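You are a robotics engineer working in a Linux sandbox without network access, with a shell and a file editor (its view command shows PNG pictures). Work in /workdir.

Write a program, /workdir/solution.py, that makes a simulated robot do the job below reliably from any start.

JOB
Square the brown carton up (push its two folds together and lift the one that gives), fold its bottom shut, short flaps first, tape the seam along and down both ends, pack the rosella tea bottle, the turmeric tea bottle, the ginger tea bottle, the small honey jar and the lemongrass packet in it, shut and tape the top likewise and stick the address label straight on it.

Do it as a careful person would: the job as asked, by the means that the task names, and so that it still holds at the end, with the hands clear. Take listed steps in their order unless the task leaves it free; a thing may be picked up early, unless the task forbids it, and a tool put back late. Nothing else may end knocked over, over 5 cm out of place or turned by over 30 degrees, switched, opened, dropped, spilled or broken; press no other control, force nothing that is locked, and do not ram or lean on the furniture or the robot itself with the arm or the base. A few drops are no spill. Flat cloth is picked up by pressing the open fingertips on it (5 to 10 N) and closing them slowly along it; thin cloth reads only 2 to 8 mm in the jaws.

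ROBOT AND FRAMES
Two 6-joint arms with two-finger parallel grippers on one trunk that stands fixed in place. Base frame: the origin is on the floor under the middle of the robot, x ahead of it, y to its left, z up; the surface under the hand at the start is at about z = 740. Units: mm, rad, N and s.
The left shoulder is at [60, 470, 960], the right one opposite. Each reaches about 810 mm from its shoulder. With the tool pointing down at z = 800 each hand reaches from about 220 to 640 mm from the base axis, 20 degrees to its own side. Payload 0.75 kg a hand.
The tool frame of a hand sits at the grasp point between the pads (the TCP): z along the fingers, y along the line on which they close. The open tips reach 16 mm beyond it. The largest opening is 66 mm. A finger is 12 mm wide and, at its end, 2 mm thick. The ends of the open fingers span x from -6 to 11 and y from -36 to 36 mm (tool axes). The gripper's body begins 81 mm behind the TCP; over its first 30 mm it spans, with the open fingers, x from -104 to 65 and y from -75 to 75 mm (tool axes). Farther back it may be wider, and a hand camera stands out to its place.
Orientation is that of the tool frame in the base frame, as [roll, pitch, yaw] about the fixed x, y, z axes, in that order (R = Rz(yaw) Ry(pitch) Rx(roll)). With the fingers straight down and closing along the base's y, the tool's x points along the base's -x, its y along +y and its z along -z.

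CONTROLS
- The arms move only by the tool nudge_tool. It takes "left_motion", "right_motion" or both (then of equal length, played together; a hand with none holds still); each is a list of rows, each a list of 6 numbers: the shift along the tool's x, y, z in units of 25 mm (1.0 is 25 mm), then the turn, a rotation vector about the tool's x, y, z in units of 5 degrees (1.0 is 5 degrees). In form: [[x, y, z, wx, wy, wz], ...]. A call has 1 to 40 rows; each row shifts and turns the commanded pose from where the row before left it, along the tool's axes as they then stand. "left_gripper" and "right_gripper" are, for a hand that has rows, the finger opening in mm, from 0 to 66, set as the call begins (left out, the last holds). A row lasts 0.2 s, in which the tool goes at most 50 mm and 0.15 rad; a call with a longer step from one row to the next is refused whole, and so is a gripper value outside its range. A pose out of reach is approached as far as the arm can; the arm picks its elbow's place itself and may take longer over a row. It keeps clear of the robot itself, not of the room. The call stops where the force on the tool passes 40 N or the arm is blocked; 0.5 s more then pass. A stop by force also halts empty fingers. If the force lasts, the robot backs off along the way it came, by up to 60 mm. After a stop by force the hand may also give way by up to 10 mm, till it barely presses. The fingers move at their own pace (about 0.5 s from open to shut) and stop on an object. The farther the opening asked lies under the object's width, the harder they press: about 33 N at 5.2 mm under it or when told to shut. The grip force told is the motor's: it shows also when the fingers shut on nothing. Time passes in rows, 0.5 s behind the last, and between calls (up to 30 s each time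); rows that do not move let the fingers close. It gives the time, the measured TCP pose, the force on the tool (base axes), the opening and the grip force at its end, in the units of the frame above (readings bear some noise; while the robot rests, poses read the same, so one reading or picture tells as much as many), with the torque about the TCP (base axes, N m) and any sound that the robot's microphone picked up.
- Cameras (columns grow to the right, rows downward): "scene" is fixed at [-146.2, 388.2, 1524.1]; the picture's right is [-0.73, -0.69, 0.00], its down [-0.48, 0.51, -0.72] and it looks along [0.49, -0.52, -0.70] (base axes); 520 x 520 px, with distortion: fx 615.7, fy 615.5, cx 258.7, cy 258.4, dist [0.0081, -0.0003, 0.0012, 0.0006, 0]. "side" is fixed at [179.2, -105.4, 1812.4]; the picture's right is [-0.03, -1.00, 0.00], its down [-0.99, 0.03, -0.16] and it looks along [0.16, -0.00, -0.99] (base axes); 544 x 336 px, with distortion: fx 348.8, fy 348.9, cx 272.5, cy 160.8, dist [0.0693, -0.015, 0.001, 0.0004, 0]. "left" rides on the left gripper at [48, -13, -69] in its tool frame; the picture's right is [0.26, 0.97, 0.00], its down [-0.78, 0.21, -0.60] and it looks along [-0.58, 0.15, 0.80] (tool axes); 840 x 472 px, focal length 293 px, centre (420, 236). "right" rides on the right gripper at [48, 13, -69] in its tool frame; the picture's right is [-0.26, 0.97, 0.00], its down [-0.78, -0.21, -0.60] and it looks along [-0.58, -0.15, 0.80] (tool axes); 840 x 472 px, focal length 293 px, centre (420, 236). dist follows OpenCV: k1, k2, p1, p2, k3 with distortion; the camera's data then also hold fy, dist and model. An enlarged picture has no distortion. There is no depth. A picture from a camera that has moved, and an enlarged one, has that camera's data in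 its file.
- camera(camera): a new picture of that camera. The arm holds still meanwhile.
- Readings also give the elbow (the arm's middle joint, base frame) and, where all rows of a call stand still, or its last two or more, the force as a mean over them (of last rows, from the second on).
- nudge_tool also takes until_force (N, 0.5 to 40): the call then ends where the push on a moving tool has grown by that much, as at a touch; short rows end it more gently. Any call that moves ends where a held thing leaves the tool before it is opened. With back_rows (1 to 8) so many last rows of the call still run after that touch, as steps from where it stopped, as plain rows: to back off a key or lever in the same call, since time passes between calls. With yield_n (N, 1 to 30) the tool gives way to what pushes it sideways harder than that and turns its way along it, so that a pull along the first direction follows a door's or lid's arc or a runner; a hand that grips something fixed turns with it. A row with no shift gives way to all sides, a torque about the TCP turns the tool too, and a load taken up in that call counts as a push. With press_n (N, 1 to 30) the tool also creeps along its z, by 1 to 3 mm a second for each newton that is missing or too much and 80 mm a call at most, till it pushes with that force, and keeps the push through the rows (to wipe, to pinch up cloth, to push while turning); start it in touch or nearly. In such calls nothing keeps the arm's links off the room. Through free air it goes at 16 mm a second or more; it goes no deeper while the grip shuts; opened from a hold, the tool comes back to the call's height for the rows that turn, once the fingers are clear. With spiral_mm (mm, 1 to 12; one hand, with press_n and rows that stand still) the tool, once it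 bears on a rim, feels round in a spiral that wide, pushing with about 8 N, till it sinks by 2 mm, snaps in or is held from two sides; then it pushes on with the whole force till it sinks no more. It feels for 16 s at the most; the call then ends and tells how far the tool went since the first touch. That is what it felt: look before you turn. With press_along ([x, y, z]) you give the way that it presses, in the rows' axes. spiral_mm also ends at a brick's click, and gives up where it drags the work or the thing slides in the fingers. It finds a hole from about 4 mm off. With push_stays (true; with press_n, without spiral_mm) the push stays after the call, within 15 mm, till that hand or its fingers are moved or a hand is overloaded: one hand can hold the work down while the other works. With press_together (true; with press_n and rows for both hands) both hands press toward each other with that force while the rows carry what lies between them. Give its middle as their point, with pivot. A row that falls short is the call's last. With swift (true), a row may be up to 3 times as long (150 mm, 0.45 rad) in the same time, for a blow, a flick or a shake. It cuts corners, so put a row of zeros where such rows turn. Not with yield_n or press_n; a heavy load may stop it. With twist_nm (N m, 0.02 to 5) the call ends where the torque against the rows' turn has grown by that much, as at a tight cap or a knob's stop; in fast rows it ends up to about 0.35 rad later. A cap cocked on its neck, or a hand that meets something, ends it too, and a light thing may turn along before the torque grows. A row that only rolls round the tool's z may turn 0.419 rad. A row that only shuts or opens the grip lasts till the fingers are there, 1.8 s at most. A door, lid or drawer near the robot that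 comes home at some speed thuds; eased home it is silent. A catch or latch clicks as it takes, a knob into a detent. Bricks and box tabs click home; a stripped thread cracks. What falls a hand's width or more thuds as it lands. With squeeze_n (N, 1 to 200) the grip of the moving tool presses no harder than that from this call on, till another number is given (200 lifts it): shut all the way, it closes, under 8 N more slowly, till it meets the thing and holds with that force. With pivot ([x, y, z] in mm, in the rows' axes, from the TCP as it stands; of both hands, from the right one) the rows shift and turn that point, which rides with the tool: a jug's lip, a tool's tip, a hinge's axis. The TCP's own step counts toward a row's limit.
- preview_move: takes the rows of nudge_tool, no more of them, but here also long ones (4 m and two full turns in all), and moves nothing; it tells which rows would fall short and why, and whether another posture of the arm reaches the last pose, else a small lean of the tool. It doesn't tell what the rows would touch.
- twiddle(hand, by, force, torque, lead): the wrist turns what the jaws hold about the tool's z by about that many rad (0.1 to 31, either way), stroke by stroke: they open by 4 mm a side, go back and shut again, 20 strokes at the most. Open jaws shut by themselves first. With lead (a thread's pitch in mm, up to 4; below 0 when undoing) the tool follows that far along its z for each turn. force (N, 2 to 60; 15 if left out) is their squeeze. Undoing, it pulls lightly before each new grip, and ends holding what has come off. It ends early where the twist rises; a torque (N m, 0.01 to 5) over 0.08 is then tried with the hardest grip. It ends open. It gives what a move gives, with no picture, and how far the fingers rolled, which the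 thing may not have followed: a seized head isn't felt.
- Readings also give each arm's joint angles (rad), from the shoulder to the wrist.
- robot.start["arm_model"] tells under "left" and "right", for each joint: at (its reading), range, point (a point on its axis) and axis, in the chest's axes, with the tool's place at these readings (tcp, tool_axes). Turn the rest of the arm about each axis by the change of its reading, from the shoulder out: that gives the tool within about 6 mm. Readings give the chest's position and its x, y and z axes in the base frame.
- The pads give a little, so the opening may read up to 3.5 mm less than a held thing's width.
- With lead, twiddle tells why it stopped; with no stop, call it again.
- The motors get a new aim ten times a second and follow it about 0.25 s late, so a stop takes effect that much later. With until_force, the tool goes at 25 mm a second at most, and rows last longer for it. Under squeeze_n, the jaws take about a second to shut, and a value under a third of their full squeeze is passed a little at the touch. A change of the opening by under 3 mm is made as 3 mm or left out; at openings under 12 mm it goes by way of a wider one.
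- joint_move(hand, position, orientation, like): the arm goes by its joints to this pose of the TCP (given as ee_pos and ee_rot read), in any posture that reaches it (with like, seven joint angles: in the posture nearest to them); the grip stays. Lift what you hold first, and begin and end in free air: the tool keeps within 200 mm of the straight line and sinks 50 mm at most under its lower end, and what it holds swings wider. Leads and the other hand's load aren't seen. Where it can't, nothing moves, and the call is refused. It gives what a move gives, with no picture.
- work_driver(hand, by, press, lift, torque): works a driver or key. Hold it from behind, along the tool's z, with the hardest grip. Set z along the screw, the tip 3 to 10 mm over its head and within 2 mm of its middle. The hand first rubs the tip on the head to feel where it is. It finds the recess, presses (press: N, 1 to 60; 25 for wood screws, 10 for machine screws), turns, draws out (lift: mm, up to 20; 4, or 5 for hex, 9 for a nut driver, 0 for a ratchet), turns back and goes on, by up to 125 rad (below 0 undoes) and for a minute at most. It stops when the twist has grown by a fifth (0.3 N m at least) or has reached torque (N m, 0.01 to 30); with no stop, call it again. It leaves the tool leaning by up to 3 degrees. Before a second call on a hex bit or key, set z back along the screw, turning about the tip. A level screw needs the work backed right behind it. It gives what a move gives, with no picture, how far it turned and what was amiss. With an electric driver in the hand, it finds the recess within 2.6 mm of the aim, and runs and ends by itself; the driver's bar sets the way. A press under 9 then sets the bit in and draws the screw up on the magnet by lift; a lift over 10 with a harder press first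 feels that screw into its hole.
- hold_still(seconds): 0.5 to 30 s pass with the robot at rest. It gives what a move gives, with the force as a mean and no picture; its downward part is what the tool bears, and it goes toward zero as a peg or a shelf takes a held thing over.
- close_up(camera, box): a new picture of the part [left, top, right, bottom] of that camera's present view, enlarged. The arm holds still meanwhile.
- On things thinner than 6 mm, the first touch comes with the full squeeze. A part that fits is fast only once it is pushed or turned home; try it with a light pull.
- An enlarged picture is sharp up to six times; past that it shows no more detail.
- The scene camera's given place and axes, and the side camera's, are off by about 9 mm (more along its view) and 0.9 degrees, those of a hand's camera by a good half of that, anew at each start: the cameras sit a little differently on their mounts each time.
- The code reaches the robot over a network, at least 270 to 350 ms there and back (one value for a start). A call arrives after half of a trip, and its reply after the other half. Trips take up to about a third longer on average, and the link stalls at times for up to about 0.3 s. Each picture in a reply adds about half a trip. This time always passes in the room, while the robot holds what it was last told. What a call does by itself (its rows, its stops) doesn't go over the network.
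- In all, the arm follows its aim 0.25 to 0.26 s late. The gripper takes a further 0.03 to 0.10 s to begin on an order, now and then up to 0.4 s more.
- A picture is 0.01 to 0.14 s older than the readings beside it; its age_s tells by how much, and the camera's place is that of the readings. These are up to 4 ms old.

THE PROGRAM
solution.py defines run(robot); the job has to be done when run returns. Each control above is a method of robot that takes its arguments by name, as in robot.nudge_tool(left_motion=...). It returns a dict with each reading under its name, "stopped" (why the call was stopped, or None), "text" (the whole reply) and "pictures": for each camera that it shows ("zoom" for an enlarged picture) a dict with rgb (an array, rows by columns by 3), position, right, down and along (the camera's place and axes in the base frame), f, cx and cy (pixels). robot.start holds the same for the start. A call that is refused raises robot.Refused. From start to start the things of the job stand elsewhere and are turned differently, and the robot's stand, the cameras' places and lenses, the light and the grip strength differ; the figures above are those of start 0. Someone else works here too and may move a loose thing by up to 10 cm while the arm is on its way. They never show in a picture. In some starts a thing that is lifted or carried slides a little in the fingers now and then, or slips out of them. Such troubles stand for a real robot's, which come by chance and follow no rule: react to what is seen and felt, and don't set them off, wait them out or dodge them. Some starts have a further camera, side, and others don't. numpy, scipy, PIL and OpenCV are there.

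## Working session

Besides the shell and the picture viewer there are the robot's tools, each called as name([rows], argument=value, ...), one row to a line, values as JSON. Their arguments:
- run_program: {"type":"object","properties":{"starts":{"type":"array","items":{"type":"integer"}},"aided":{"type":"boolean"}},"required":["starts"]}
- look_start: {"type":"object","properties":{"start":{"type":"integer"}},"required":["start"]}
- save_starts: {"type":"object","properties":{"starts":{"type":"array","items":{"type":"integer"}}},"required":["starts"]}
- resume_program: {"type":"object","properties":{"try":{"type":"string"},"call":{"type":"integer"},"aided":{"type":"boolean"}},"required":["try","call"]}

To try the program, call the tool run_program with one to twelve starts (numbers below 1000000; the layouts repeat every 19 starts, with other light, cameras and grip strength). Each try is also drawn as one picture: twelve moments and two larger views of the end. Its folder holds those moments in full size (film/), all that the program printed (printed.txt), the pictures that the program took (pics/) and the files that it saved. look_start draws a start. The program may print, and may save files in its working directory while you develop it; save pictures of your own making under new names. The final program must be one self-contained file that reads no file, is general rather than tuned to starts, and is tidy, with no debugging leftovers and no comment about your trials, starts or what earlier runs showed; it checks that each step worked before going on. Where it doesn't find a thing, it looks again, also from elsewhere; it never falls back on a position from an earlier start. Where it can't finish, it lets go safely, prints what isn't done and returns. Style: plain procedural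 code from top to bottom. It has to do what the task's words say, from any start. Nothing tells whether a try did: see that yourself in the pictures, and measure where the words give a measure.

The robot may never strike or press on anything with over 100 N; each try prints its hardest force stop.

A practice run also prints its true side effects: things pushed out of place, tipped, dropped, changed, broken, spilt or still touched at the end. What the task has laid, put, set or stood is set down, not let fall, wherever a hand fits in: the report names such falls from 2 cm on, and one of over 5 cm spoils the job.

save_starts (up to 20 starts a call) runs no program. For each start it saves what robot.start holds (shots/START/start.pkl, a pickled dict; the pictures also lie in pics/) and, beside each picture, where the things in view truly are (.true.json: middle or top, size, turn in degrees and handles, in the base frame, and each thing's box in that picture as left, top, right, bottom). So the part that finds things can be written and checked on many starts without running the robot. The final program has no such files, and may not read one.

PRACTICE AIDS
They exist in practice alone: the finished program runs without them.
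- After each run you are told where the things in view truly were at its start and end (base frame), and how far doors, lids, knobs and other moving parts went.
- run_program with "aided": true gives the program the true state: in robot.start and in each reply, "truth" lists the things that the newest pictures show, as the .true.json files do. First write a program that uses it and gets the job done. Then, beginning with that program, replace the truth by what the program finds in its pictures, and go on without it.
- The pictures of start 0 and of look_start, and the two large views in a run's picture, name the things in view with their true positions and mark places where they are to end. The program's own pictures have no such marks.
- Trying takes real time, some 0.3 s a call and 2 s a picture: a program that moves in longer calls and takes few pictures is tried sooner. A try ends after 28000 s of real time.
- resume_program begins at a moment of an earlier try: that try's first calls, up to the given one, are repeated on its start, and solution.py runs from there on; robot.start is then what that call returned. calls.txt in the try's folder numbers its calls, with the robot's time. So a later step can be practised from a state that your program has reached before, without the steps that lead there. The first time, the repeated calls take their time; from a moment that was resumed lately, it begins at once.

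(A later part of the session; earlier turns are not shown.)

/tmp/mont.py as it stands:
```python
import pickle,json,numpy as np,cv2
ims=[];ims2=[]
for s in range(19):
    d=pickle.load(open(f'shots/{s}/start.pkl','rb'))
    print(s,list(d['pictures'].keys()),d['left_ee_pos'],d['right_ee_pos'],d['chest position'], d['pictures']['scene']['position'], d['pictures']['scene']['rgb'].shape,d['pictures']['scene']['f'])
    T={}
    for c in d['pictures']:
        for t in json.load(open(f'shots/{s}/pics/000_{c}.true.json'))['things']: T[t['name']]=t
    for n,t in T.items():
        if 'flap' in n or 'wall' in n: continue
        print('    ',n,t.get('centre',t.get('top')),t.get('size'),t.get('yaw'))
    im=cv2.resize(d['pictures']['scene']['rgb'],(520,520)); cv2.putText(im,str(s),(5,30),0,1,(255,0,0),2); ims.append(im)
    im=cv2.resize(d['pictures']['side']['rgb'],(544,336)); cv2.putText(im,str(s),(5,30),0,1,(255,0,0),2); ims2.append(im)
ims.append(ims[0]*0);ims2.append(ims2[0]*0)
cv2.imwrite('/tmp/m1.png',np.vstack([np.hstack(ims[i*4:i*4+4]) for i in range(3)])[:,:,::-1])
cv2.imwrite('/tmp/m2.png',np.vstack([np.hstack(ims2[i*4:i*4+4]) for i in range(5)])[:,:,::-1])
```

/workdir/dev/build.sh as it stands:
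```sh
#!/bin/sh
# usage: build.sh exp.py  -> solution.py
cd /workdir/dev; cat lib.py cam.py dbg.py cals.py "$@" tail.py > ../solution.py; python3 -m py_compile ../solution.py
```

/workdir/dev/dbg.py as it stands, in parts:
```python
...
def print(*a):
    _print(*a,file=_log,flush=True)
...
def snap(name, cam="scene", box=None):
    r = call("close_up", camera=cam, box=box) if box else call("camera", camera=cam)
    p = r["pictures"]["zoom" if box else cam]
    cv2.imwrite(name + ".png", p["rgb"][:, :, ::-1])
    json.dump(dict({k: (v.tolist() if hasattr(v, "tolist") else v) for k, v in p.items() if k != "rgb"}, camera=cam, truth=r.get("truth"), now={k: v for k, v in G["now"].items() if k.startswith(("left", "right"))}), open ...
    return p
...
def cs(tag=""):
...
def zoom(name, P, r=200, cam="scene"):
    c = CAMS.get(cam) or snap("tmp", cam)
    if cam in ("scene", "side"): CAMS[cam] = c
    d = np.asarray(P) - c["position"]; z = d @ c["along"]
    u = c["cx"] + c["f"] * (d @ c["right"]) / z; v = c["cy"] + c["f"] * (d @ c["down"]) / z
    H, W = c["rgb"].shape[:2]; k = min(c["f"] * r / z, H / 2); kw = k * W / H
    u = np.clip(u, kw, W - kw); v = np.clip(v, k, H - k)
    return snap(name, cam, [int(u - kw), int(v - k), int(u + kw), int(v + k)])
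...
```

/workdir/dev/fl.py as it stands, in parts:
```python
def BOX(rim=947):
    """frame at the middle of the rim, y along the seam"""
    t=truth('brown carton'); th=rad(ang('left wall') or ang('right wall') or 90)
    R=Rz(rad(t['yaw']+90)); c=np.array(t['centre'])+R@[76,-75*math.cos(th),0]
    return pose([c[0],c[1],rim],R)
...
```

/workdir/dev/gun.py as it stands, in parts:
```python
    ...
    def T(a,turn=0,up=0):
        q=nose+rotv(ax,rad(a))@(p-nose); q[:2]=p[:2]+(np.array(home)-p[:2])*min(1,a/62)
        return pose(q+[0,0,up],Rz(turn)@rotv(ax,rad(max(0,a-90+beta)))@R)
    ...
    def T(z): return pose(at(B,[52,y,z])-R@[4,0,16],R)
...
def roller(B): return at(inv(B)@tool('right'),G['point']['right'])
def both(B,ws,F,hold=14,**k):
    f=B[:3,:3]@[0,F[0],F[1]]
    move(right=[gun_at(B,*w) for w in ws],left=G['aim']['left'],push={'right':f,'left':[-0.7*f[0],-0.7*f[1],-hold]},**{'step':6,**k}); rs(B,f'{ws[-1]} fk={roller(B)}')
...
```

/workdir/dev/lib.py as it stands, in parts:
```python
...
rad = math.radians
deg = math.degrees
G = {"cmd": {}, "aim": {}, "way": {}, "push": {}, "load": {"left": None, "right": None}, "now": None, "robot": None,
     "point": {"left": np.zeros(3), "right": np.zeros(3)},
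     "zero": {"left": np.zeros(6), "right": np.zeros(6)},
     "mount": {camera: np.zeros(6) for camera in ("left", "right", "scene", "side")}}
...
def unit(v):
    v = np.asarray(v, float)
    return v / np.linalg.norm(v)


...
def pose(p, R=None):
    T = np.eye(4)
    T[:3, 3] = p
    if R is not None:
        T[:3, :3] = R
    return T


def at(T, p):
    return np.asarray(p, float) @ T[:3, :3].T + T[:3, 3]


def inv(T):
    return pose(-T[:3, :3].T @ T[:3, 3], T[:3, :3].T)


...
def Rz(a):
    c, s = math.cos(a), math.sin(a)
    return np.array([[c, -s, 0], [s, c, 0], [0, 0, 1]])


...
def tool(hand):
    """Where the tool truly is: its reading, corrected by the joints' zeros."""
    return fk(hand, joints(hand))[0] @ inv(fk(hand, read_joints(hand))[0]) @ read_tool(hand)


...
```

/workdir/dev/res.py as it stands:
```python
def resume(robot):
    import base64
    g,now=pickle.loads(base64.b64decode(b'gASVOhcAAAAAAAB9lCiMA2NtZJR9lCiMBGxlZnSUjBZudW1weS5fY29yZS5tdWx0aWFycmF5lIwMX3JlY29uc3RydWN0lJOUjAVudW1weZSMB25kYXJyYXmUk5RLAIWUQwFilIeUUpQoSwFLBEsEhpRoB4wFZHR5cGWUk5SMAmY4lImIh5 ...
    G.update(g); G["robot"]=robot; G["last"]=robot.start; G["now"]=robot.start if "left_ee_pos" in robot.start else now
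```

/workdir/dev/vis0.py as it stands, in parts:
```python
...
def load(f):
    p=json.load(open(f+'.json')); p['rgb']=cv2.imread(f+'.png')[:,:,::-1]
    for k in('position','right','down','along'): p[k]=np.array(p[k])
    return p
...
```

View /workdir/start0/pics/000_scene.png

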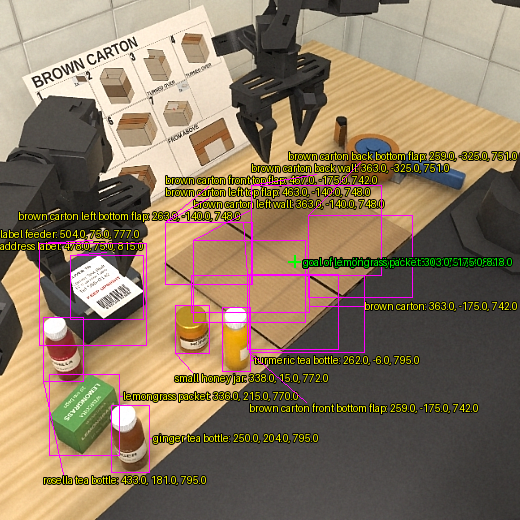

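```bash
cd /workdir/dev; ./log 51 | cut -c1-220; tail -60 ../runs/051_start14/calls.txt | cut -c1-100
```

```text
## /workdir/runs/051_start14
[335.4 -126. 947.]
 tcp in gun [-65.5 -16.9 -5.] beta 49.2 roller [477. -216.6 901.2]
(-125, -58, -5) fk=[-1.7 -126.8 -57.2] F=[7. -9. -4.] g=22 roller=[-0.3 -126.7 -57.7] psi=-5 side=0.3 e=[-1.7 -1.8 0.8]
(-125, -58, -5) fk=[-2.3 -120.6 -57.7] F=[7. -11. -3.] g=22 roller=[-1.2 -122.7 -57.9] psi=-6 side=0.0 e=[-2.3 4.4 0.3] <heard: rip>
(-125, -4, -5) fk=[-0.4 -116.9 -4.5] F=[-4. -2. -9.] g=22 roller=[1. -119.5 -4.6] psi=-6 side=0.3 e=[-0.4 8.1 -0.5] <heard: rip>
(-121, 8, -4) fk=[7.7 -81.4 18.4] F=[2. -1. -6.] g=22 roller=[5.4 -79.2 16.7] psi=-9 side=0.1 e=[7.7 39.6 10.4] <heard: rip>
(-114, 11, -2) fk=[4.8 -82.1 14.5] F=[7. -6. 3.] g=22 roller=[3.8 -82.1 13.] psi=-6 side=0.1 e=[4.8 31.9 3.5] <heard: rip>
(np.float64(-77.14904578635596), 13, 0) fk=[-1.4 -78.2 14.2] F=[5. -6. 6.] g=22 roller=[-0.5 -77.9 13.3] psi=0 side=0.9 e=[-1.4 -1. 1.2]
(-50, 13, 0) fk=[-2.5 -52.3 14.3] F=[5. -4. 8.] g=22 roller=[-3.6 -51.2 13.2] psi=0 side=0.5 e=[-2.5 -2.3 1.3] <heard: rip>
left off C=[293 -186 881] -32.1/90 bb=90.4 fb=90.4 lb=91.1 lw=87.4 rb=92.3
side t=306 |l [375 -81 965] e=[1.5 -0.3 1.6] F=[1 0 22] g=0
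(10, 13, 0) fk=[-1. 9.8 14.1] F=[5. -2. 9.] g=22 roller=[-4.9 10.5 12.5] psi=0 side=0.0 e=[-1. -0.2 1.1] <heard: rip, rip>
(90, 13, 52) fk=[-2.3 92.1 10.9] F=[-3. -5. -0.] g=22 roller=[-8.8 91. 11.4] psi=52 side=-0.4 e=[-2.3 2.1 -2.1] <heard: rip>
(112, 13, 52) fk=[-1.8 113. 10.9] F=[-5. -6. -0.] g=22 roller=[-9.5 111.6 12.2] psi=51 side=-0.8 e=[-1.8 1. -2.1] <heard: rip>
(120, 13, 52) fk=[-4.9 133.7 -5.6] F=[-5. -7. -6.] g=22 roller=[-12.4 132.6 -6.1] psi=48 side=-1.3 e=[-4.9 13.7 -18.6]
(126, -2, 52) fk=[-3.6 127. -4.9] F=[1. 1. 2.] g=22 roller=[-12.6 125.9 -5.8] psi=51 side=-1.1 e=[-3.6 1. -2.9] <heard: rip>
(125, -12, 52) fk=[3. 123.4 -2.7] F=[2. 10. 4.] g=22 roller=[-12.3 122.7 -4.] psi=53 side=-1.4 e=[3. -1.6 9.3]
(125, -60, 52) fk=[13.4 131.4 -14.9] F=[4. 19. 17.] g=22 roller=[-16.2 129.5 -11.3] psi=59 side=-0.8 e=[13.4 6.4 45.1]
(125, -60, 44) fk=[13.4 133.3 -12.2] F=[4. 18. 16.] g=22 roller=[-16.4 130. -8.5] psi=50 side=0.2 e=[13.4 8.3 47.8]
(127, -60, 36) fk=[17.9 133.6 -8.8] F=[4. 18. 21.] g=22 roller=[-15.9 130. -5.8] psi=41 side=-0.5 e=[17.9 6.6 51.2]
(150, -60, 36) fk=[16.5 145.6 -21.] F=[1. 3. 11.] g=23 roller=[-16. 141.8 -12.9] psi=42 side=-2.4 e=[16.5 -4.4 39.]
free C=[294 -187 881] -31.1/90 bb=90.4 fb=90.3 lb=91.1 lw=87.5 rb=92.3 rw=87.5
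123 264.4 s nudge_tool
124 266.4 s nudge_tool
125 268.1 s nudge_tool
126 269.8 s nudge_tool
127 270.9 s nudge_tool
128 271.2 s close_up
129 271.7 s camera
130 274.8 s nudge_tool
131 275.1 s camera
132 278.8 s nudge_tool
133 279.1 s camera
134 281.0 s nudge_tool
135 281.5 s camera
136 284.8 s nudge_tool
137 285.2 s camera
138 288.0 s nudge_tool
139 288.5 s camera
140 291.1 s nudge_tool
141 291.4 s camera
142 293.7 s nudge_tool
143 294.2 s camera
144 296.2 s nudge_tool
145 296.6 s camera
146 298.2 s nudge_tool
147 300.1 s nudge_tool
148 300.4 s camera
149 302.6 s nudge_tool
150 304.7 s nudge_tool
151 306.4 s nudge_tool
152 309.3 s nudge_tool
153 309.6 s camera
154 318.8 s nudge_tool
155 320.7 s nudge_tool
156 321.0 s camera
157 323.6 s nudge_tool
158 324.0 s camera
159 325.7 s nudge_tool
160 326.1 s camera
161 328.9 s nudge_tool
162 329.3 s camera
163 331.2 s nudge_tool
164 331.6 s camera
165 334.9 s nudge_tool
166 335.2 s camera
167 337.3 s nudge_tool
168 337.7 s camera
169 339.8 s nudge_tool
170 340.2 s camera
171 342.0 s nudge_tool
172 342.4 s camera
173 347.4 s nudge_tool
174 349.0 s nudge_tool
175 350.9 s nudge_tool
176 351.2 s camera
177 351.8 s camera
178 352.3 s camera
179 352.8 s close_up
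180 358.6 s nudge_tool
181 358.9 s camera
182 359.4 s close_up
```

```bash
cd /workdir/dev; cat mont.py | head -30; ls ../runs | tr '\n' ' '; ls ../runs/033_start14 | tr '\n' ' '; ls ../runs/051_start14 ../runs/051_start14/pics | tr '\n' ' '
```

```text
#!/usr/bin/env python3
"""mont.py [-c cols] [-w width] [-r run] names... -> /tmp/a.png ; name[:l,t,r,b]"""
import sys,glob,cv2,numpy as np,argparse,os
ap=argparse.ArgumentParser(); ap.add_argument('-c',type=int,default=3); ap.add_argument('-w',type=int,default=500); ap.add_argument('-r',default=None); ap.add_argument('-s',default=None); ap.add_argument('-o',default='/tmp/a.png'); ap.add_argument('n',nargs='*')
a=ap.parse_args()
runs=sorted(glob.glob('/workdir/runs/*'),key=lambda p:int(os.path.basename(p).split('_')[0]))
num=lambda r:int(os.path.basename(r).split('_')[0])
n0=num(runs[-1]) if a.r is None else int(a.r)
ds=[r for r in runs if num(r)==n0 and (a.s is None or r.endswith('start'+a.s))]; d=ds
ims=[]
for n in a.n or ['*']:
    n,_,box=n.partition(':')
    for f in sorted(glob.glob(n) if n.startswith('/') else sum((glob.glob(f'{d}/{n}.png') for d in ds),[])):
        if f.endswith('film.png') and n=='*': continue
        im=cv2.imread(f)
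        if box:
            l,t,r,b=map(int,box.split(',')); im=im[t:b,l:r]
        im=cv2.resize(im,(a.w,round(im.shape[0]*a.w/im.shape[1])),interpolation=cv2.INTER_AREA if im.shape[1]>a.w else cv2.INTER_CUBIC)
        cv2.putText(im,(f.split('start')[-1].split('/')[0]+' ' if len(ds)>1 else '')+os.path.basename(f)[:-4],(4,18),0,.6,(255,255,0),2); ims.append(im)
rows=[]
for i in range(0,len(ims),a.c):
    r=ims[i:i+a.c]; h=max(x.shape[0] for x in r)
    r=[np.pad(x,((0,h-x.shape[0]),(0,0),(0,0))) for x in r]+[np.zeros((h,a.w,3),np.uint8)]*(min(a.c,len(ims))-len(r))
    rows.append(np.hstack(r))
cv2.imwrite(a.o,np.vstack(rows)); print(d,len(ims))
002_start1 003_start1 004_start3 005_start14 006_start14 007_start14 008_start14 009_start14 010_start14 011_start14 012_start14 013_start14 014_start14 014_start6 015_start14 015_start6 017_start14 017_start33 017_start6 018_start14 018_start33 018_start6 019_start14 019_start33 019_start6 020_start14 020_start6 021_start14 021_start33 022_start14 022_start33 023_start14 023_start33 024_start14 025_start14 025_start33 025_start52 026_start14 026_start33 026_start52 026_start71 027_start14 027_start33 027_start52 027_start71 028_start14 029_start14 030_start14 031_start14 032_start0 032_start19 032_start38 033_start10 033_start14 033_start19 033_start5 034_start14 035_start14 036_start14 037_start14 038_start14 039_start14 040_start14 041_start14 042_start14 043_start14 044_start14 045_start14 046_start14 047_start14 048_start14 049_start14 050_start14 051_start14 calls.txt film film.png l00.json l00.png l01.json l01.png l02.json l02.png l03.json l03.png l04.json l04.png l05.json l05.png l06.json l06.png l07.json l07.png l08.json l08.png l09.json l09.png l10.json l10.png l11.json l11.png l12.json l12.png l13.json l13.png l14.json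 l14.png l15.json l15.png l16.json l16.png l17.json l17.png l18.json l18.png log.txt pics printed.txt r00.json r00.png r01.json r01.png r02.json r02.png r03.json r03.png r04.json r04.png r05.json r05.png r06.json r06.png r07.json r07.png r08.json r08.png r09.json r09.png r10.json r10.png r11.json r11.png r12.json r12.png r13.json r13.png r14.json r14.png r15.json r15.png r16.json r16.png r17.json r17.png r18.json r18.png rec.pkl scene00.json scene00.png scene05.json scene05.png scene09.json scene09.png scene15.json scene15.png side00.json side00.png side05.json side05.png side09.json side09.png side15.json side15.png solution.py tmp.json tmp.png zsceneA.json zsceneA.png zsceneB.json zsceneB.png zsceneC.json zsceneC.png zsideA.json zsideA.png zsideB.json zsideB.png zsideC.json zsideC.png ../runs/051_start14: calls.txt film film.png i1.json i1.png i2.json i2.png i3.json i3.png log.txt pics printed.txt rec.pkl solution.py tmp.json tmp.png  ../runs/051_start14/pics: 165_zoom.json 165_zoom.png 166_side.json 166_side.png 168_right.json 168_right.png 170_right.json 170_right.png 172_right.json 172_right.png 174_right.json 174_right.png 177_right.json 177_right.png 179_right.json 179_right.png 181_right.json 181_right.png 183_right.json 183_right.png 186_side.json 186_side.png 192_right.json 192_right.png 196_right.json 196_right.png 198_right.json 198_right.png 200_right.json 200_right.png 202_right.json 202_right.png 204_right.json 204_right.png 206_right.json 206_right.png 209_right.json 209_right.png 211_right.json 211_right.png 213_right.json 213_right.png 217_side.json 217_side.png 218_right.json 218_right.png 219_side.json 219_side.png 220_zoom.json 220_zoom.png 223_scene.json 223_scene.png 224_zoom.json 224_zoom.png 
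```

```bash
cd /workdir/dev; ./mont.py -c 4 -w 420 -r 33 -s 14 'r0*' 'r1*' zsceneC
```

```text
['/workdir/runs/033_start14'] 20
```

View /tmp/a.png

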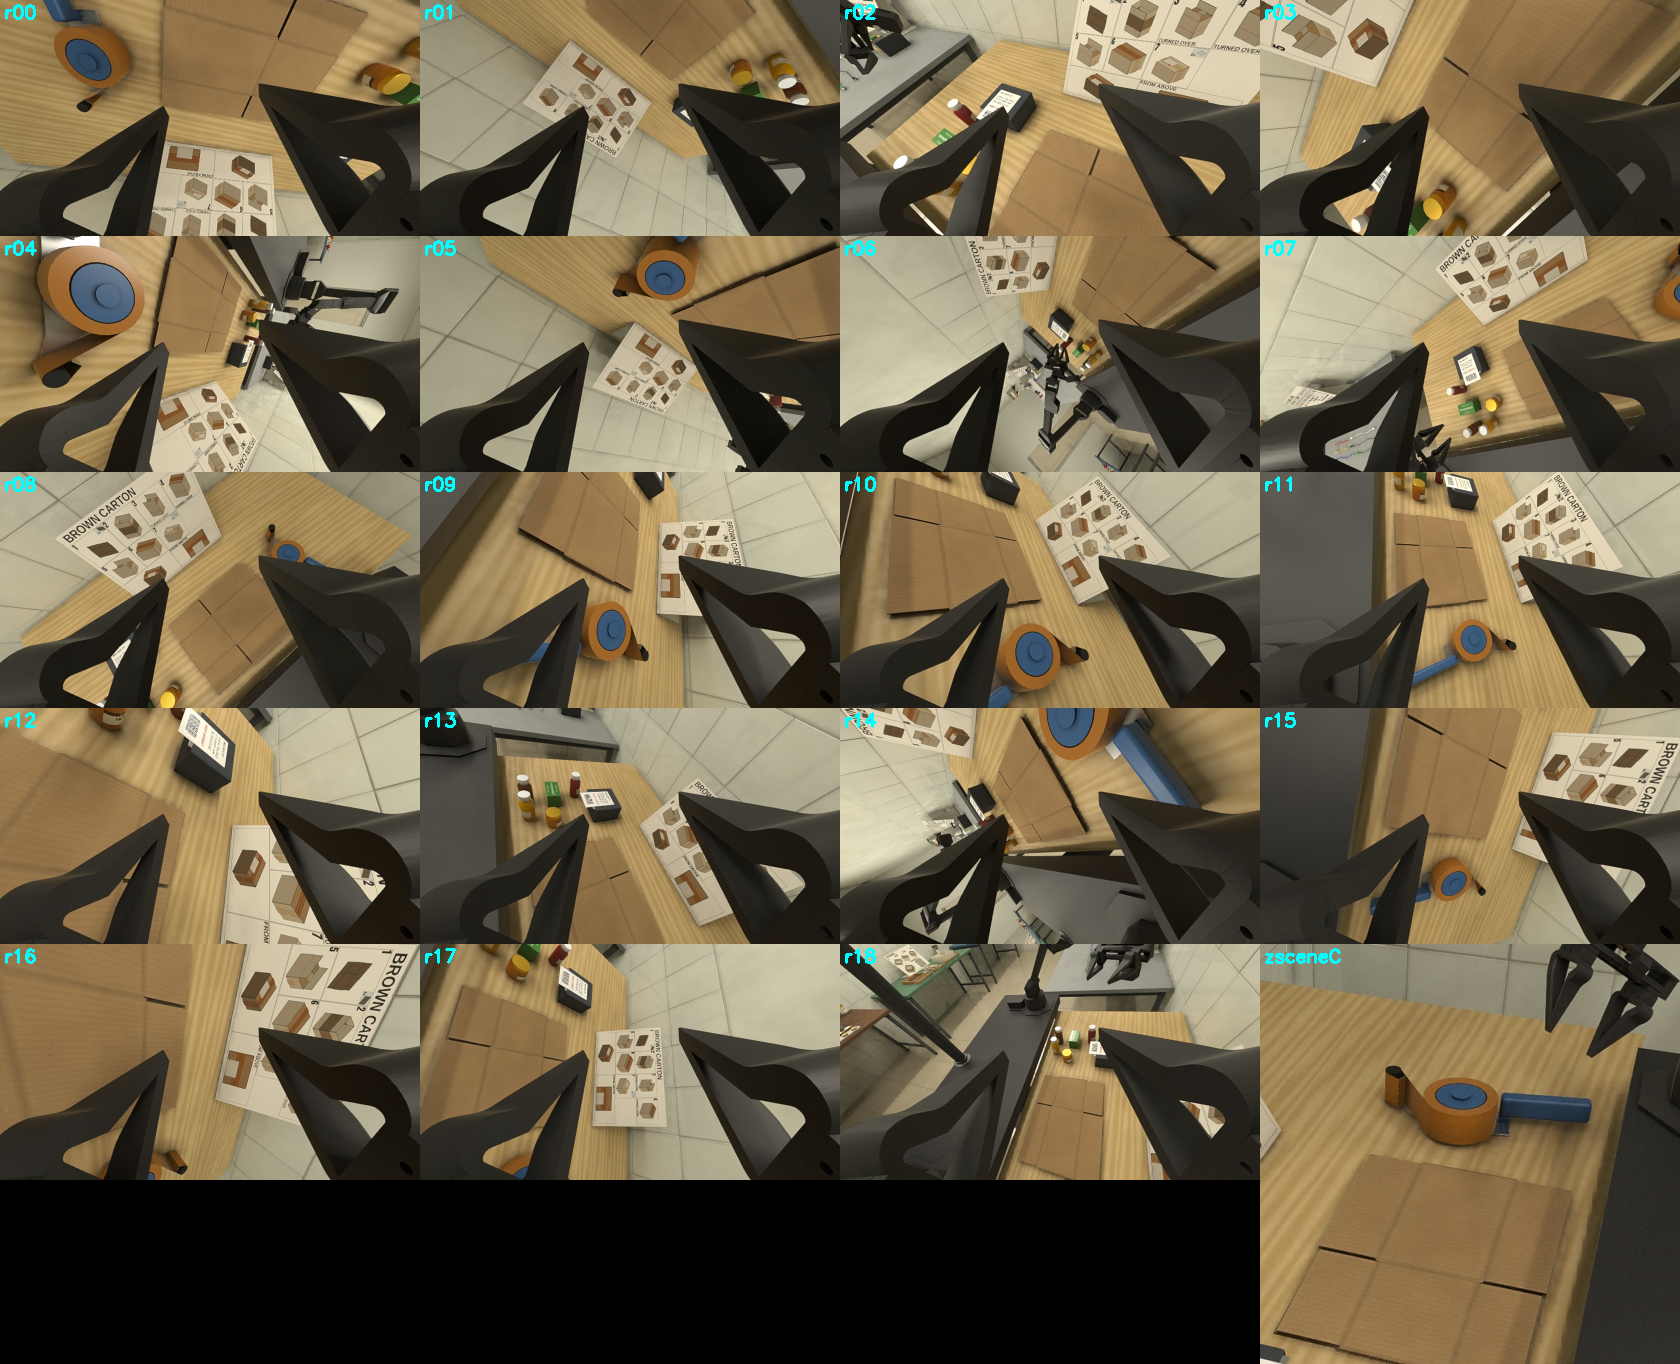

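```bash
cd /workdir/dev; ./mont.py -c 2 -w 700 -r 33 -s 14 r04:0,0,330,330 zsceneC:130,110,330,270 r05:350,0,600,160 r10:280,280,540,470; ls ../runs/0{09,1,2,3,4}*/*g*.png | head -40
```

```text
['/workdir/runs/033_start14'] 4
../runs/014_start6/g0.png
../runs/014_start6/g1.png
../runs/014_start6/g2.png
../runs/014_start6/g3.png
../runs/014_start6/g4.png
../runs/014_start6/g5.png
../runs/014_start6/g6.png
../runs/015_start6/g0.png
../runs/015_start6/g1.png
../runs/015_start6/g2.png
../runs/015_start6/g3.png
../runs/015_start6/g4.png
../runs/015_start6/g5.png
../runs/017_start6/g0.png
../runs/018_start6/g0.png
../runs/019_start6/g0.png
../runs/047_start14/g1.png
../runs/047_start14/zg.pngls: cannot access '../runs/009*/*g*.png': No such file or directory
ls: cannot access '../runs/02*/*g*.png': No such file or directory
ls: cannot access '../runs/03*/*g*.png': No such file or directory
```

View /tmp/a.png

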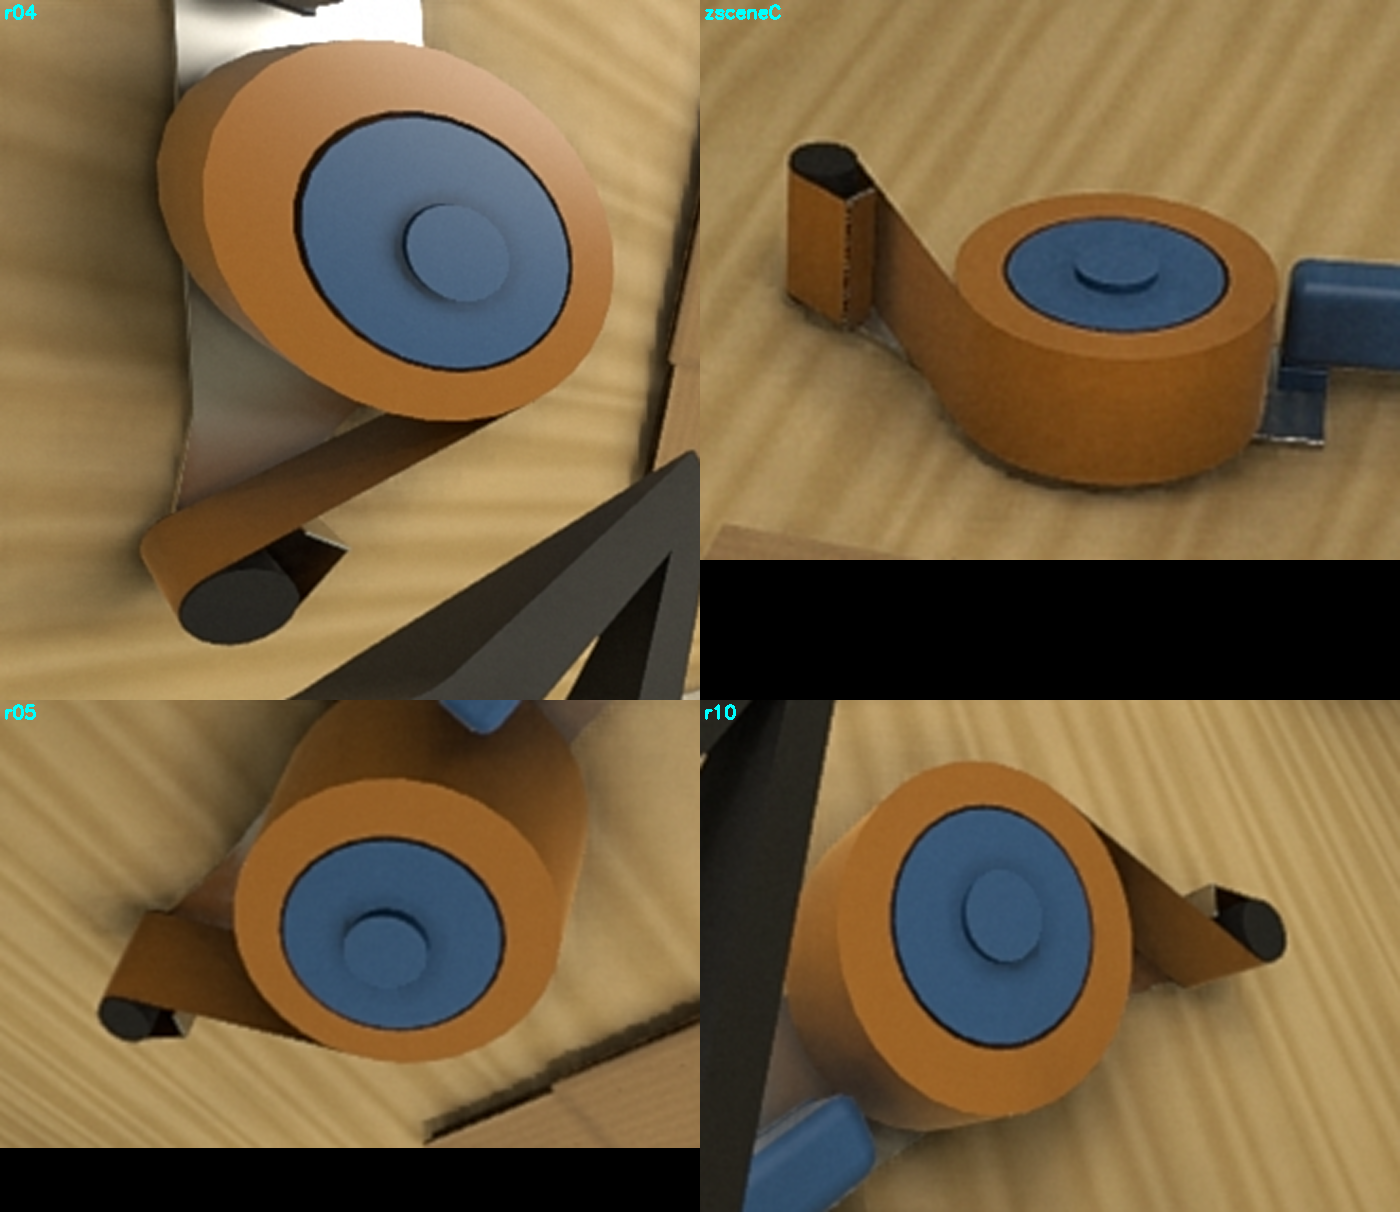

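```bash
cd /workdir/dev; python3 - <<'E'
import pickle
R=pickle.load(open('../runs/051_start14/rec.pkl','rb'))
n=len(open('../runs/051_start14/calls.txt').read().strip().splitlines())
for i,r in enumerate(R):
    if r['name']=='nudge_tool': print(n-len(R)+i+1,len(r['args'].get('right_motion',[])),r['reply']['time_s'],r['reply'].get('heard'),end=' | ')
E
./mkres.py 51 14 159
cat > e28.py <<'E'
def run(robot):
    resume(robot); snap('tmp','side'); B=pose([335.4,-126,947],Rz(rad(57.9))); print(BOX()[:3,3],roller(B)); N=6
    both(B,[(132,-8,52)],(0,0),step=3)
    both(B,[(132,-25,52),(126,-25,52)],(0,0),step=4)
    both(B,[(125,-25,52)],(-3,0),rest=2)
    both(B,[(125,-25,52)],(-N,0),rest=2); zoom('a',at(B,[0,120,0]),90,'side')
    both(B,[(125,-60,52)],(-N,0),step=5)
    both(B,[(125,-30,52)],(-N,0),step=5)
    both(B,[(125,-12,52)],(-N,0),step=5)
    both(B,[(125,-4,52)],(-N,0),step=5)
    both(B,[(125,-20,52)],(-N,0),step=5)
    both(B,[(125,-35,52)],(-N,0),step=5); zoom('b',at(B,[0,120,0]),90,'side'); cs()
E
./build.sh common.py sq.py st.py fl.py gun.py res.py e28.py && ./dry.py 51 14 159
```

```text
130 10 274.8 None | 132 13 278.8 None | 134 4 281.0 rip | 136 11 284.8 rip | 138 8 288.0 rip | 140 8 291.1 rip | 142 6 293.7 None | 144 5 296.2 rip | 146 0 298.2 None | 147 0 300.1 None | 149 0 302.6 None | 150 0 304.7 None | 151 0 306.4 None | 152 10 309.3 rip, rip | 154 40 318.8 rip, rip, rip | 155 5 320.7 rip | 157 8 323.6 rip | 159 3 325.7 None | 161 9 328.9 rip | 163 4 331.2 None | 165 10 334.9 None | 167 5 337.3 None | 169 5 339.8 None | 171 4 342.0 None | 173 20 347.4 snap | 174 0 349.0 None | 175 0 350.9 None | 180 0 358.6 None | /workdir/runs/051_start14 calls 182 rec 54 index 30 nudge_tool
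dry: calls 10 time 345 | last:  C=[ 292 -188  881] -32.1/90 bb=90.4 bt=-0.9 fb=90.3 lb=91.1 lw=87.4 rb=92.3 rw=87.4
```

resume_program(try="051_start14", call=159, aided=true)

```text
start 14: the program ran to its end; ended at 352 s after 24 calls; force stops 0; side effects: order carton back bottom is still touched; order gun is still touched; picture: runs/052_start14/film.png
truly, at the start (base frame, mm): brown carton middle [363.0, -75.0, 742.0], turned -90.0 degrees; rosella tea bottle middle [421.0, 278.0, 795.0], turned 113.0 degrees; brown carton inside top [303.0, -75.0, 818.0], turned -90.0 degrees; turmeric tea bottle middle [247.0, 180.0, 795.0], turned -92.0 degrees; ginger tea bottle middle [251.0, 255.0, 795.0], turned -106.0 degrees; small honey jar middle [316.0, 140.0, 772.0], turned 88.0 degrees; lemongrass packet middle [334.0, 259.0, 770.0], turned 87.0 degrees; address label middle [478.0, 175.0, 815.0], turned -90.0 degrees; brown carton left wall middle [363.0, -40.0, 748.0], turned to 2.0 degrees (shut 90.0, open 0.0); brown carton left bottom flap middle [263.0, -40.0, 748.0], turned to 0.0 degrees (shut 90.0, open 0.0); brown carton front bottom flap middle [259.0, -75.0, 742.0], turned to 0.0 degrees (shut 90.0, open 0.0); brown carton left top flap middle [463.0, -40.0, 748.0], turned to 0.0 degrees (shut 90.0, open 0.0); brown carton front top flap middle [467.0, -75.0, 742.0], turned to 0.0 degrees (shut 90.0, open 0.0); brown carton back wall middle [363.0, -225.0, 751.0], turned to 178.0 degrees (shut 90.0, open 0.0); brown carton back bottom flap middle [259.0, -225.0, 751.0], turned to 0.0 degrees (shut 90.0, open 0.0); brown carton back top flap middle [467.0, -225.0, 751.0], turned to 0.0 degrees (shut 90.0, open 0.0)
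truly, at the end (base frame, mm): brown carton middle [286.0, -188.0, 881.0], turned -33.0 degrees; rosella tea bottle middle [421.0, 278.0, 795.0], turned 113.0 degrees; brown carton inside top [328.0, -123.0, 941.0], turned -33.0 degrees; turmeric tea bottle middle [247.0, 180.0, 795.0], turned -92.0 degrees; ginger tea bottle middle [251.0, 255.0, 795.0], turned -106.0 degrees; small honey jar middle [316.0, 140.0, 772.0], turned 88.0 degrees; lemongrass packet middle [334.0, 259.0, 770.0], turned 87.0 degrees; address label middle [478.0, 175.0, 815.0], turned -90.0 degrees; brown carton back bottom flap middle [355.0, -95.0, 947.0], turned to 90.4 degrees (shut 90.0, open 0.0); brown carton back wall middle [375.0, -62.0, 881.0], turned to 92.6 degrees (shut 90.0, open 0.0); brown carton right bottom flap middle [394.0, -164.0, 942.0], turned to 92.3 degrees (shut 90.0, open 0.0); blue tape gun middle [161.0, -24.0, 1038.0], turned -36.0 degrees; brown carton front bottom flap middle [307.0, -156.0, 947.0], turned to 90.3 degrees (shut 90.0, open 0.0); brown carton left bottom flap middle [268.0, -86.0, 942.0], turned to 91.1 degrees (shut 90.0, open 0.0); brown carton right wall middle [425.0, -186.0, 881.0], turned to 87.4 degrees (shut 90.0, open 0.0); brown carton left wall middle [237.0, -64.0, 881.0], turned to 87.4 degrees (shut 90.0, open 0.0)
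truly, parts that move: brown carton left wall turns from 90 (shut) to 0 (open) degrees: 2 at the start, 2 to 87.4 on the way, 87.4 at the end; brown carton left bottom flap turns from 90 (shut) to 0 (open) degrees: 0 at the start, 0 to 91.1 on the way, 91.1 at the end; brown carton front bottom flap turns from 90 (shut) to 0 (open) degrees: 0 at the start, 0 to 90.4 on the way, 90.3 at the end; brown carton left top flap turns from 90 (shut) to 0 (open) degrees: 0 at the start, 0 to 0 on the way, 0 at the end; brown carton front top flap turns from 90 (shut) to 0 (open) degrees: 0 at the start, 0 to 0 on the way, 0 at the end; brown carton back wall turns from 90 (shut) to 0 (open) degrees: 178 at the start, 92.6 to 178 on the way, 92.6 at the end; brown carton back bottom flap turns from 90 (shut) to 0 (open) degrees: 0 at the start, 0 to 90.4 on the way, 90.4 at the end; brown carton back top flap turns from 90 (shut) to 0 (open) degrees: 0 at the start, 0 to 0 on the way, 0 at the end
```

```bash
cd /workdir/dev; ./log | cut -c1-220
```

```text
## /workdir/runs/052_start14
[335.4 -126. 947.] [-4.9 133.9 -5.6]
(132, -8, 52) fk=[-3.4 133.1 -7.8] F=[0. -1. -1.] g=22 roller=[-10.3 131.6 -8.5] psi=52 side=-0.3 e=[-3.4 1.1 0.2]
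(126, -25, 52) fk=[-3. 129.4 -25.6] F=[6. 10. -4.] g=22 roller=[-10.5 127.5 -26.] psi=51 side=-0.3 e=[-3. 3.4 -0.6]
(125, -25, 52) fk=[-1.6 126.6 -24.4] F=[6. 11. -4.] g=22 roller=[-11.5 125.4 -25.5] psi=52 side=-0.7 e=[-1.6 1.6 0.6]
(125, -25, 52) fk=[-0.3 120.1 -23.3] F=[6. 13. -4.] g=22 roller=[-12.1 119.9 -26.] psi=52 side=-1.7 e=[-0.3 -4.9 1.7] <heard: rip>
(125, -60, 52) fk=[-2.5 116.9 -55.2] F=[-1. 6. -0.] g=22 roller=[-16.9 117.6 -59.2] psi=53 side=-2.7 e=[-2.5 -8.1 4.8] <heard: rip>
(125, -30, 52) fk=[-1.3 114.5 -29.4] F=[2. 5. -9.] g=23 roller=[-11.6 115.4 -34.2] psi=52 side=-2.4 e=[-1.3 -10.5 0.6]
(125, -12, 52) fk=[-1.4 114. -12.7] F=[2. 5. -9.] g=23 roller=[-11.1 115.5 -17.7] psi=52 side=-1.9 e=[-1.4 -11. -0.7]
(125, -4, 52) fk=[-1.3 114.1 -4.8] F=[2. 5. -10.] g=23 roller=[-12.3 115.5 -9.7] psi=52 side=-2.4 e=[-1.3 -10.9 -0.8]
(125, -20, 52) fk=[-0.4 113.9 -14.9] F=[1. 4. 0.] g=23 roller=[-14.3 115.2 -20.4] psi=53 side=-2.5 e=[-0.4 -11.1 5.1] <heard: rip>
(125, -35, 52) fk=[-0.6 113.2 -28.7] F=[0. 4. 1.] g=23 roller=[-15.9 114.5 -33.8] psi=53 side=-3.0 e=[-0.6 -11.8 6.3] <heard: rip>
 C=[291 -189 881] -32.1/90 bb=90.4 fb=90.3 lb=91.1 lw=87.4 rb=92.3 rw=87.4
```

```bash
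cd /workdir/dev; ./mont.py -c 2 -w 700 a b
```

```text
['/workdir/runs/052_start14'] 2
```

View /tmp/a.png

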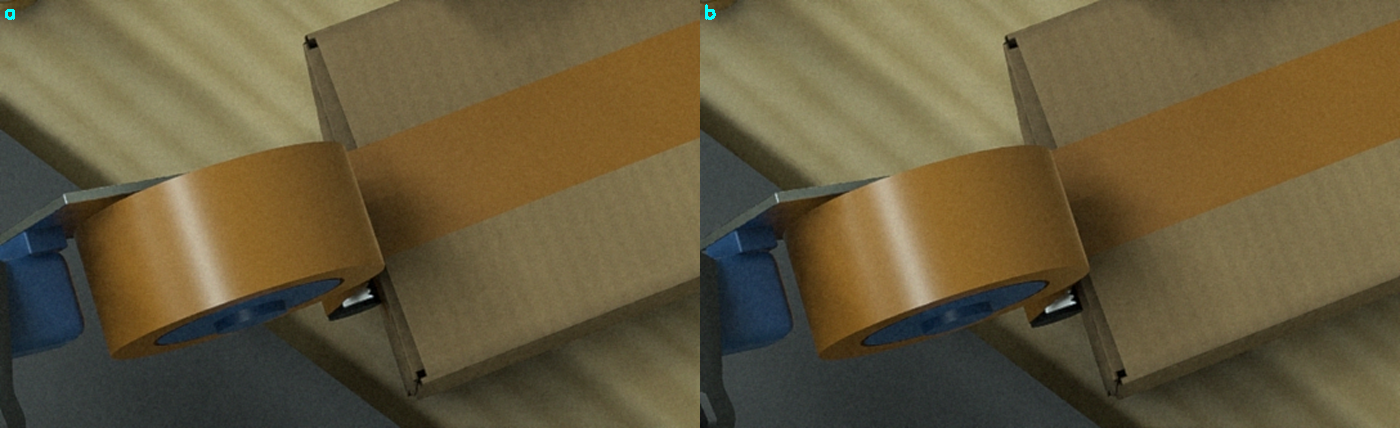

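```bash
cd /workdir/dev; cat > t8.py <<'E'
import sys
from off import *
run=sys.argv[1]
R=pickle.load(open(f'../runs/{run}_start14/rec.pkl','rb'))
B=pose([335.4,-126,947],Rz(rad(57.9)))
for r in R:
    rp=r['reply']
    if 'left_ee_pos' in rp: G['now']=rp; heard=rp.get('heard')
    if 'G' in r: G.update(r['G'])
    g=[t for t in rp.get('truth',[]) if t['name']=='blue tape gun']
    if g and r['name']=='camera' and r['args']['camera']=='right':
        g=g[0]; F=G['frame']; c=at(F,g['centre']); h=at(F,g['handles'][0]); T=tool('right')
        d=unit(c-h); y=-T[:3,1]; z=unit(np.cross(d,y)); y=np.cross(z,d)
        K=pose(c,np.column_stack([d,y,z])@Rz(-math.atan2(17,88.5))); Kb=inv(B)@K; D=inv(K)@T
        print('roller',at(Kb,[141.5,-50.5,0]).round(1),'fk',at(inv(B)@T,G['point']['right']).round(1),'psi %.1f'%deg(math.atan2(-Kb[1,0],-Kb[2,0])),'rock %.1f'%deg(math.asin(D[0,1])),'beta %.1f'%deg(math.atan2(-D[2,2],D[0,2])),'side %.1f'%deg(math.asin(Kb[0,0])),'yaw %.1f'%deg(math.asin(Kb[1,2])),D[:3,3].round(1),G['now']['right_finger_gap'],heard)
E
python3 t8.py 051; echo; python3 t8.py 052
```

```text
roller [  -1.5 -165.9  -44.8] fk [  -1.5 -168.   -45.8] psi -5.7 rock 0.9 beta 49.2 side -0.2 yaw -0.1 [-65.2 -17.9  -5. ] 21.7 None
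roller [  -0.4 -123.8  -56.4] fk [  -1.7 -126.8  -57.2] psi -6.0 rock 1.2 beta 48.7 side 0.3 yaw 0.3 [-65.6 -18.2  -5.6] 21.7 None
roller [  -1.4 -125.6  -59.2] fk [  -2.3 -120.6  -57.7] psi -4.4 rock -1.2 beta 48.8 side -0.0 yaw 0.4 [-65.9 -17.6  -5.6] 21.9 rip
roller [   1.1 -124.5   -6.8] fk [  -0.4 -116.9   -4.5] psi -3.8 rock -2.1 beta 48.5 side 0.3 yaw 0.2 [-65.8 -17.1  -5.9] 22.1 rip
roller [  5.5 -79.1  16.8] fk [  7.6 -81.3  18.4] psi -8.7 rock 0.0 beta 49.3 side 0.1 yaw 0.7 [-67.4 -15.1  -6.9] 21.8 rip
roller [  3.8 -81.7  13.2] fk [  4.7 -82.1  14.5] psi -6.5 rock 0.2 beta 48.9 side 0.1 yaw 0.7 [-66.9 -17.2  -7. ] 21.7 rip
roller [ -0.6 -76.   14. ] fk [ -1.5 -78.2  14.2] psi -0.6 rock 0.8 beta 48.4 side 0.9 yaw 0.1 [-66.1 -17.6  -7.1] 21.7 None
roller [ -3.5 -47.6  14.5] fk [ -2.5 -52.3  14.3] psi -1.1 rock 1.4 beta 48.8 side 0.6 yaw 0.1 [-66.1 -17.4  -7.6] 21.7 rip
roller [-4.9 12.6 13.2] fk [-1.   9.8 14.1] psi -0.8 rock 0.9 beta 49.4 side 0.0 yaw 0.0 [-66.9 -17.4  -8.2] 21.7 rip, rip
roller [-8.8 91.2 11.3] fk [-2.3 92.2 10.9] psi 51.4 rock 0.1 beta 49.3 side -0.3 yaw 0.2 [-66.1 -18.2 -11.1] 21.8 rip
roller [ -9.5 110.   13.2] fk [ -1.9 113.   10.9] psi 52.1 rock -0.7 beta 49.5 side -0.8 yaw 0.8 [-66.1 -18.  -11.6] 21.8 rip
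roller [-12.5 134.6  -7.1] fk [ -5.  133.7  -5.6] psi 47.3 rock 0.8 beta 49.4 side -1.3 yaw 2.2 [-66.5 -18.4 -11.8] 21.7 None
roller [-12.6 128.3  -7.3] fk [ -3.7 127.   -4.9] psi 50.3 rock 1.1 beta 49.8 side -1.1 yaw 1.0 [-66.8 -18.2 -11.8] 21.7 rip
roller [-12.4 127.3  -7. ] fk [  2.9 123.4  -2.7] psi 51.2 rock 2.1 beta 51.6 side -1.4 yaw 0.8 [-66.7 -18.5 -11.7] 21.8 None
roller [-15.8 125.6  -8. ] fk [ 13.3 131.4 -14.9] psi 60.8 rock -2.0 beta 55.6 side -0.6 yaw -1.4 [-65.5 -16.8 -11.7] 22.0 None
roller [-16.1 127.1  -6.7] fk [ 13.4 133.3 -12.2] psi 51.4 rock -1.3 beta 55.6 side 0.3 yaw -2.7 [-65.2 -18.2 -11.9] 22.1 None
roller [-15.6 126.9  -4.6] fk [ 17.9 133.6  -8.8] psi 42.3 rock -1.3 beta 57.0 side -0.4 yaw -2.4 [-65.1 -18.1 -10.8] 22.0 None
roller [-15.4 128.1  -6.6] fk [ 16.5 145.6 -21. ] psi 47.5 rock -5.8 beta 57.0 side -2.1 yaw -1.1 [-64.2 -16.6 -10.6] 23.3 None
roller [-170.3  -53.2   84.9] fk [-152.5  -57.8   82.2] psi -2.1 rock 2.2 beta 53.8 side -4.5 yaw 0.1 [-65.2 -20.4  -6.3] 21.8 None

roller [-10.3 133.2  -9.5] fk [ -3.4 133.1  -7.8] psi 50.9 rock 0.7 beta 49.2 side -0.3 yaw 0.2 [-66.9 -18.2 -11.8] 21.7 None
roller [-10.6 128.2 -26.5] fk [ -3.  129.4 -25.6] psi 50.9 rock 0.3 beta 49.3 side -0.3 yaw 0.2 [-67.2 -18.2 -12.2] 21.7 None
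roller [-11.4 128.6 -27.5] fk [ -1.6 126.6 -24.4] psi 50.1 rock 1.5 beta 49.9 side -0.6 yaw 0.6 [-66.8 -18.5 -12.3] 21.7 None
roller [-12.1 128.3 -30.9] fk [ -0.3 120.1 -23.3] psi 48.2 rock 3.7 beta 50.6 side -1.8 yaw 1.6 [-66.6 -19.3 -11.9] 22.2 rip
roller [-16.7 128.9 -66. ] fk [ -2.5 116.9 -55.2] psi 48.1 rock 5.0 beta 51.3 side -2.8 yaw 1.7 [-66.6 -19.  -12.1] 22.4 rip
roller [-11.3 128.6 -41.8] fk [ -1.3 114.5 -29.4] psi 46.6 rock 5.8 beta 50.6 side -2.4 yaw 2.1 [-66.6 -19.4 -10.9] 22.6 None
roller [-10.8 128.4 -25. ] fk [ -1.4 114.  -12.7] psi 46.5 rock 5.7 beta 50.1 side -1.9 yaw 1.8 [-66.2 -18.7 -12. ] 22.6 None
roller [-11.9 129.2 -17.4] fk [ -1.3 114.1  -4.8] psi 46.1 rock 6.0 beta 50.6 side -2.4 yaw 2.2 [-66.2 -19.3 -11.5] 22.6 None
roller [-14.1 129.7 -28.8] fk [ -0.4 113.9 -14.9] psi 46.6 rock 6.4 beta 51.3 side -2.5 yaw 1.8 [-66.6 -19.2 -11.9] 22.6 rip
roller [-15.8 128.2 -41.9] fk [ -0.6 113.2 -28.7] psi 47.3 rock 6.1 beta 51.8 side -3.1 yaw 2.0 [-66.7 -19.  -11.3] 22.6 rip
```

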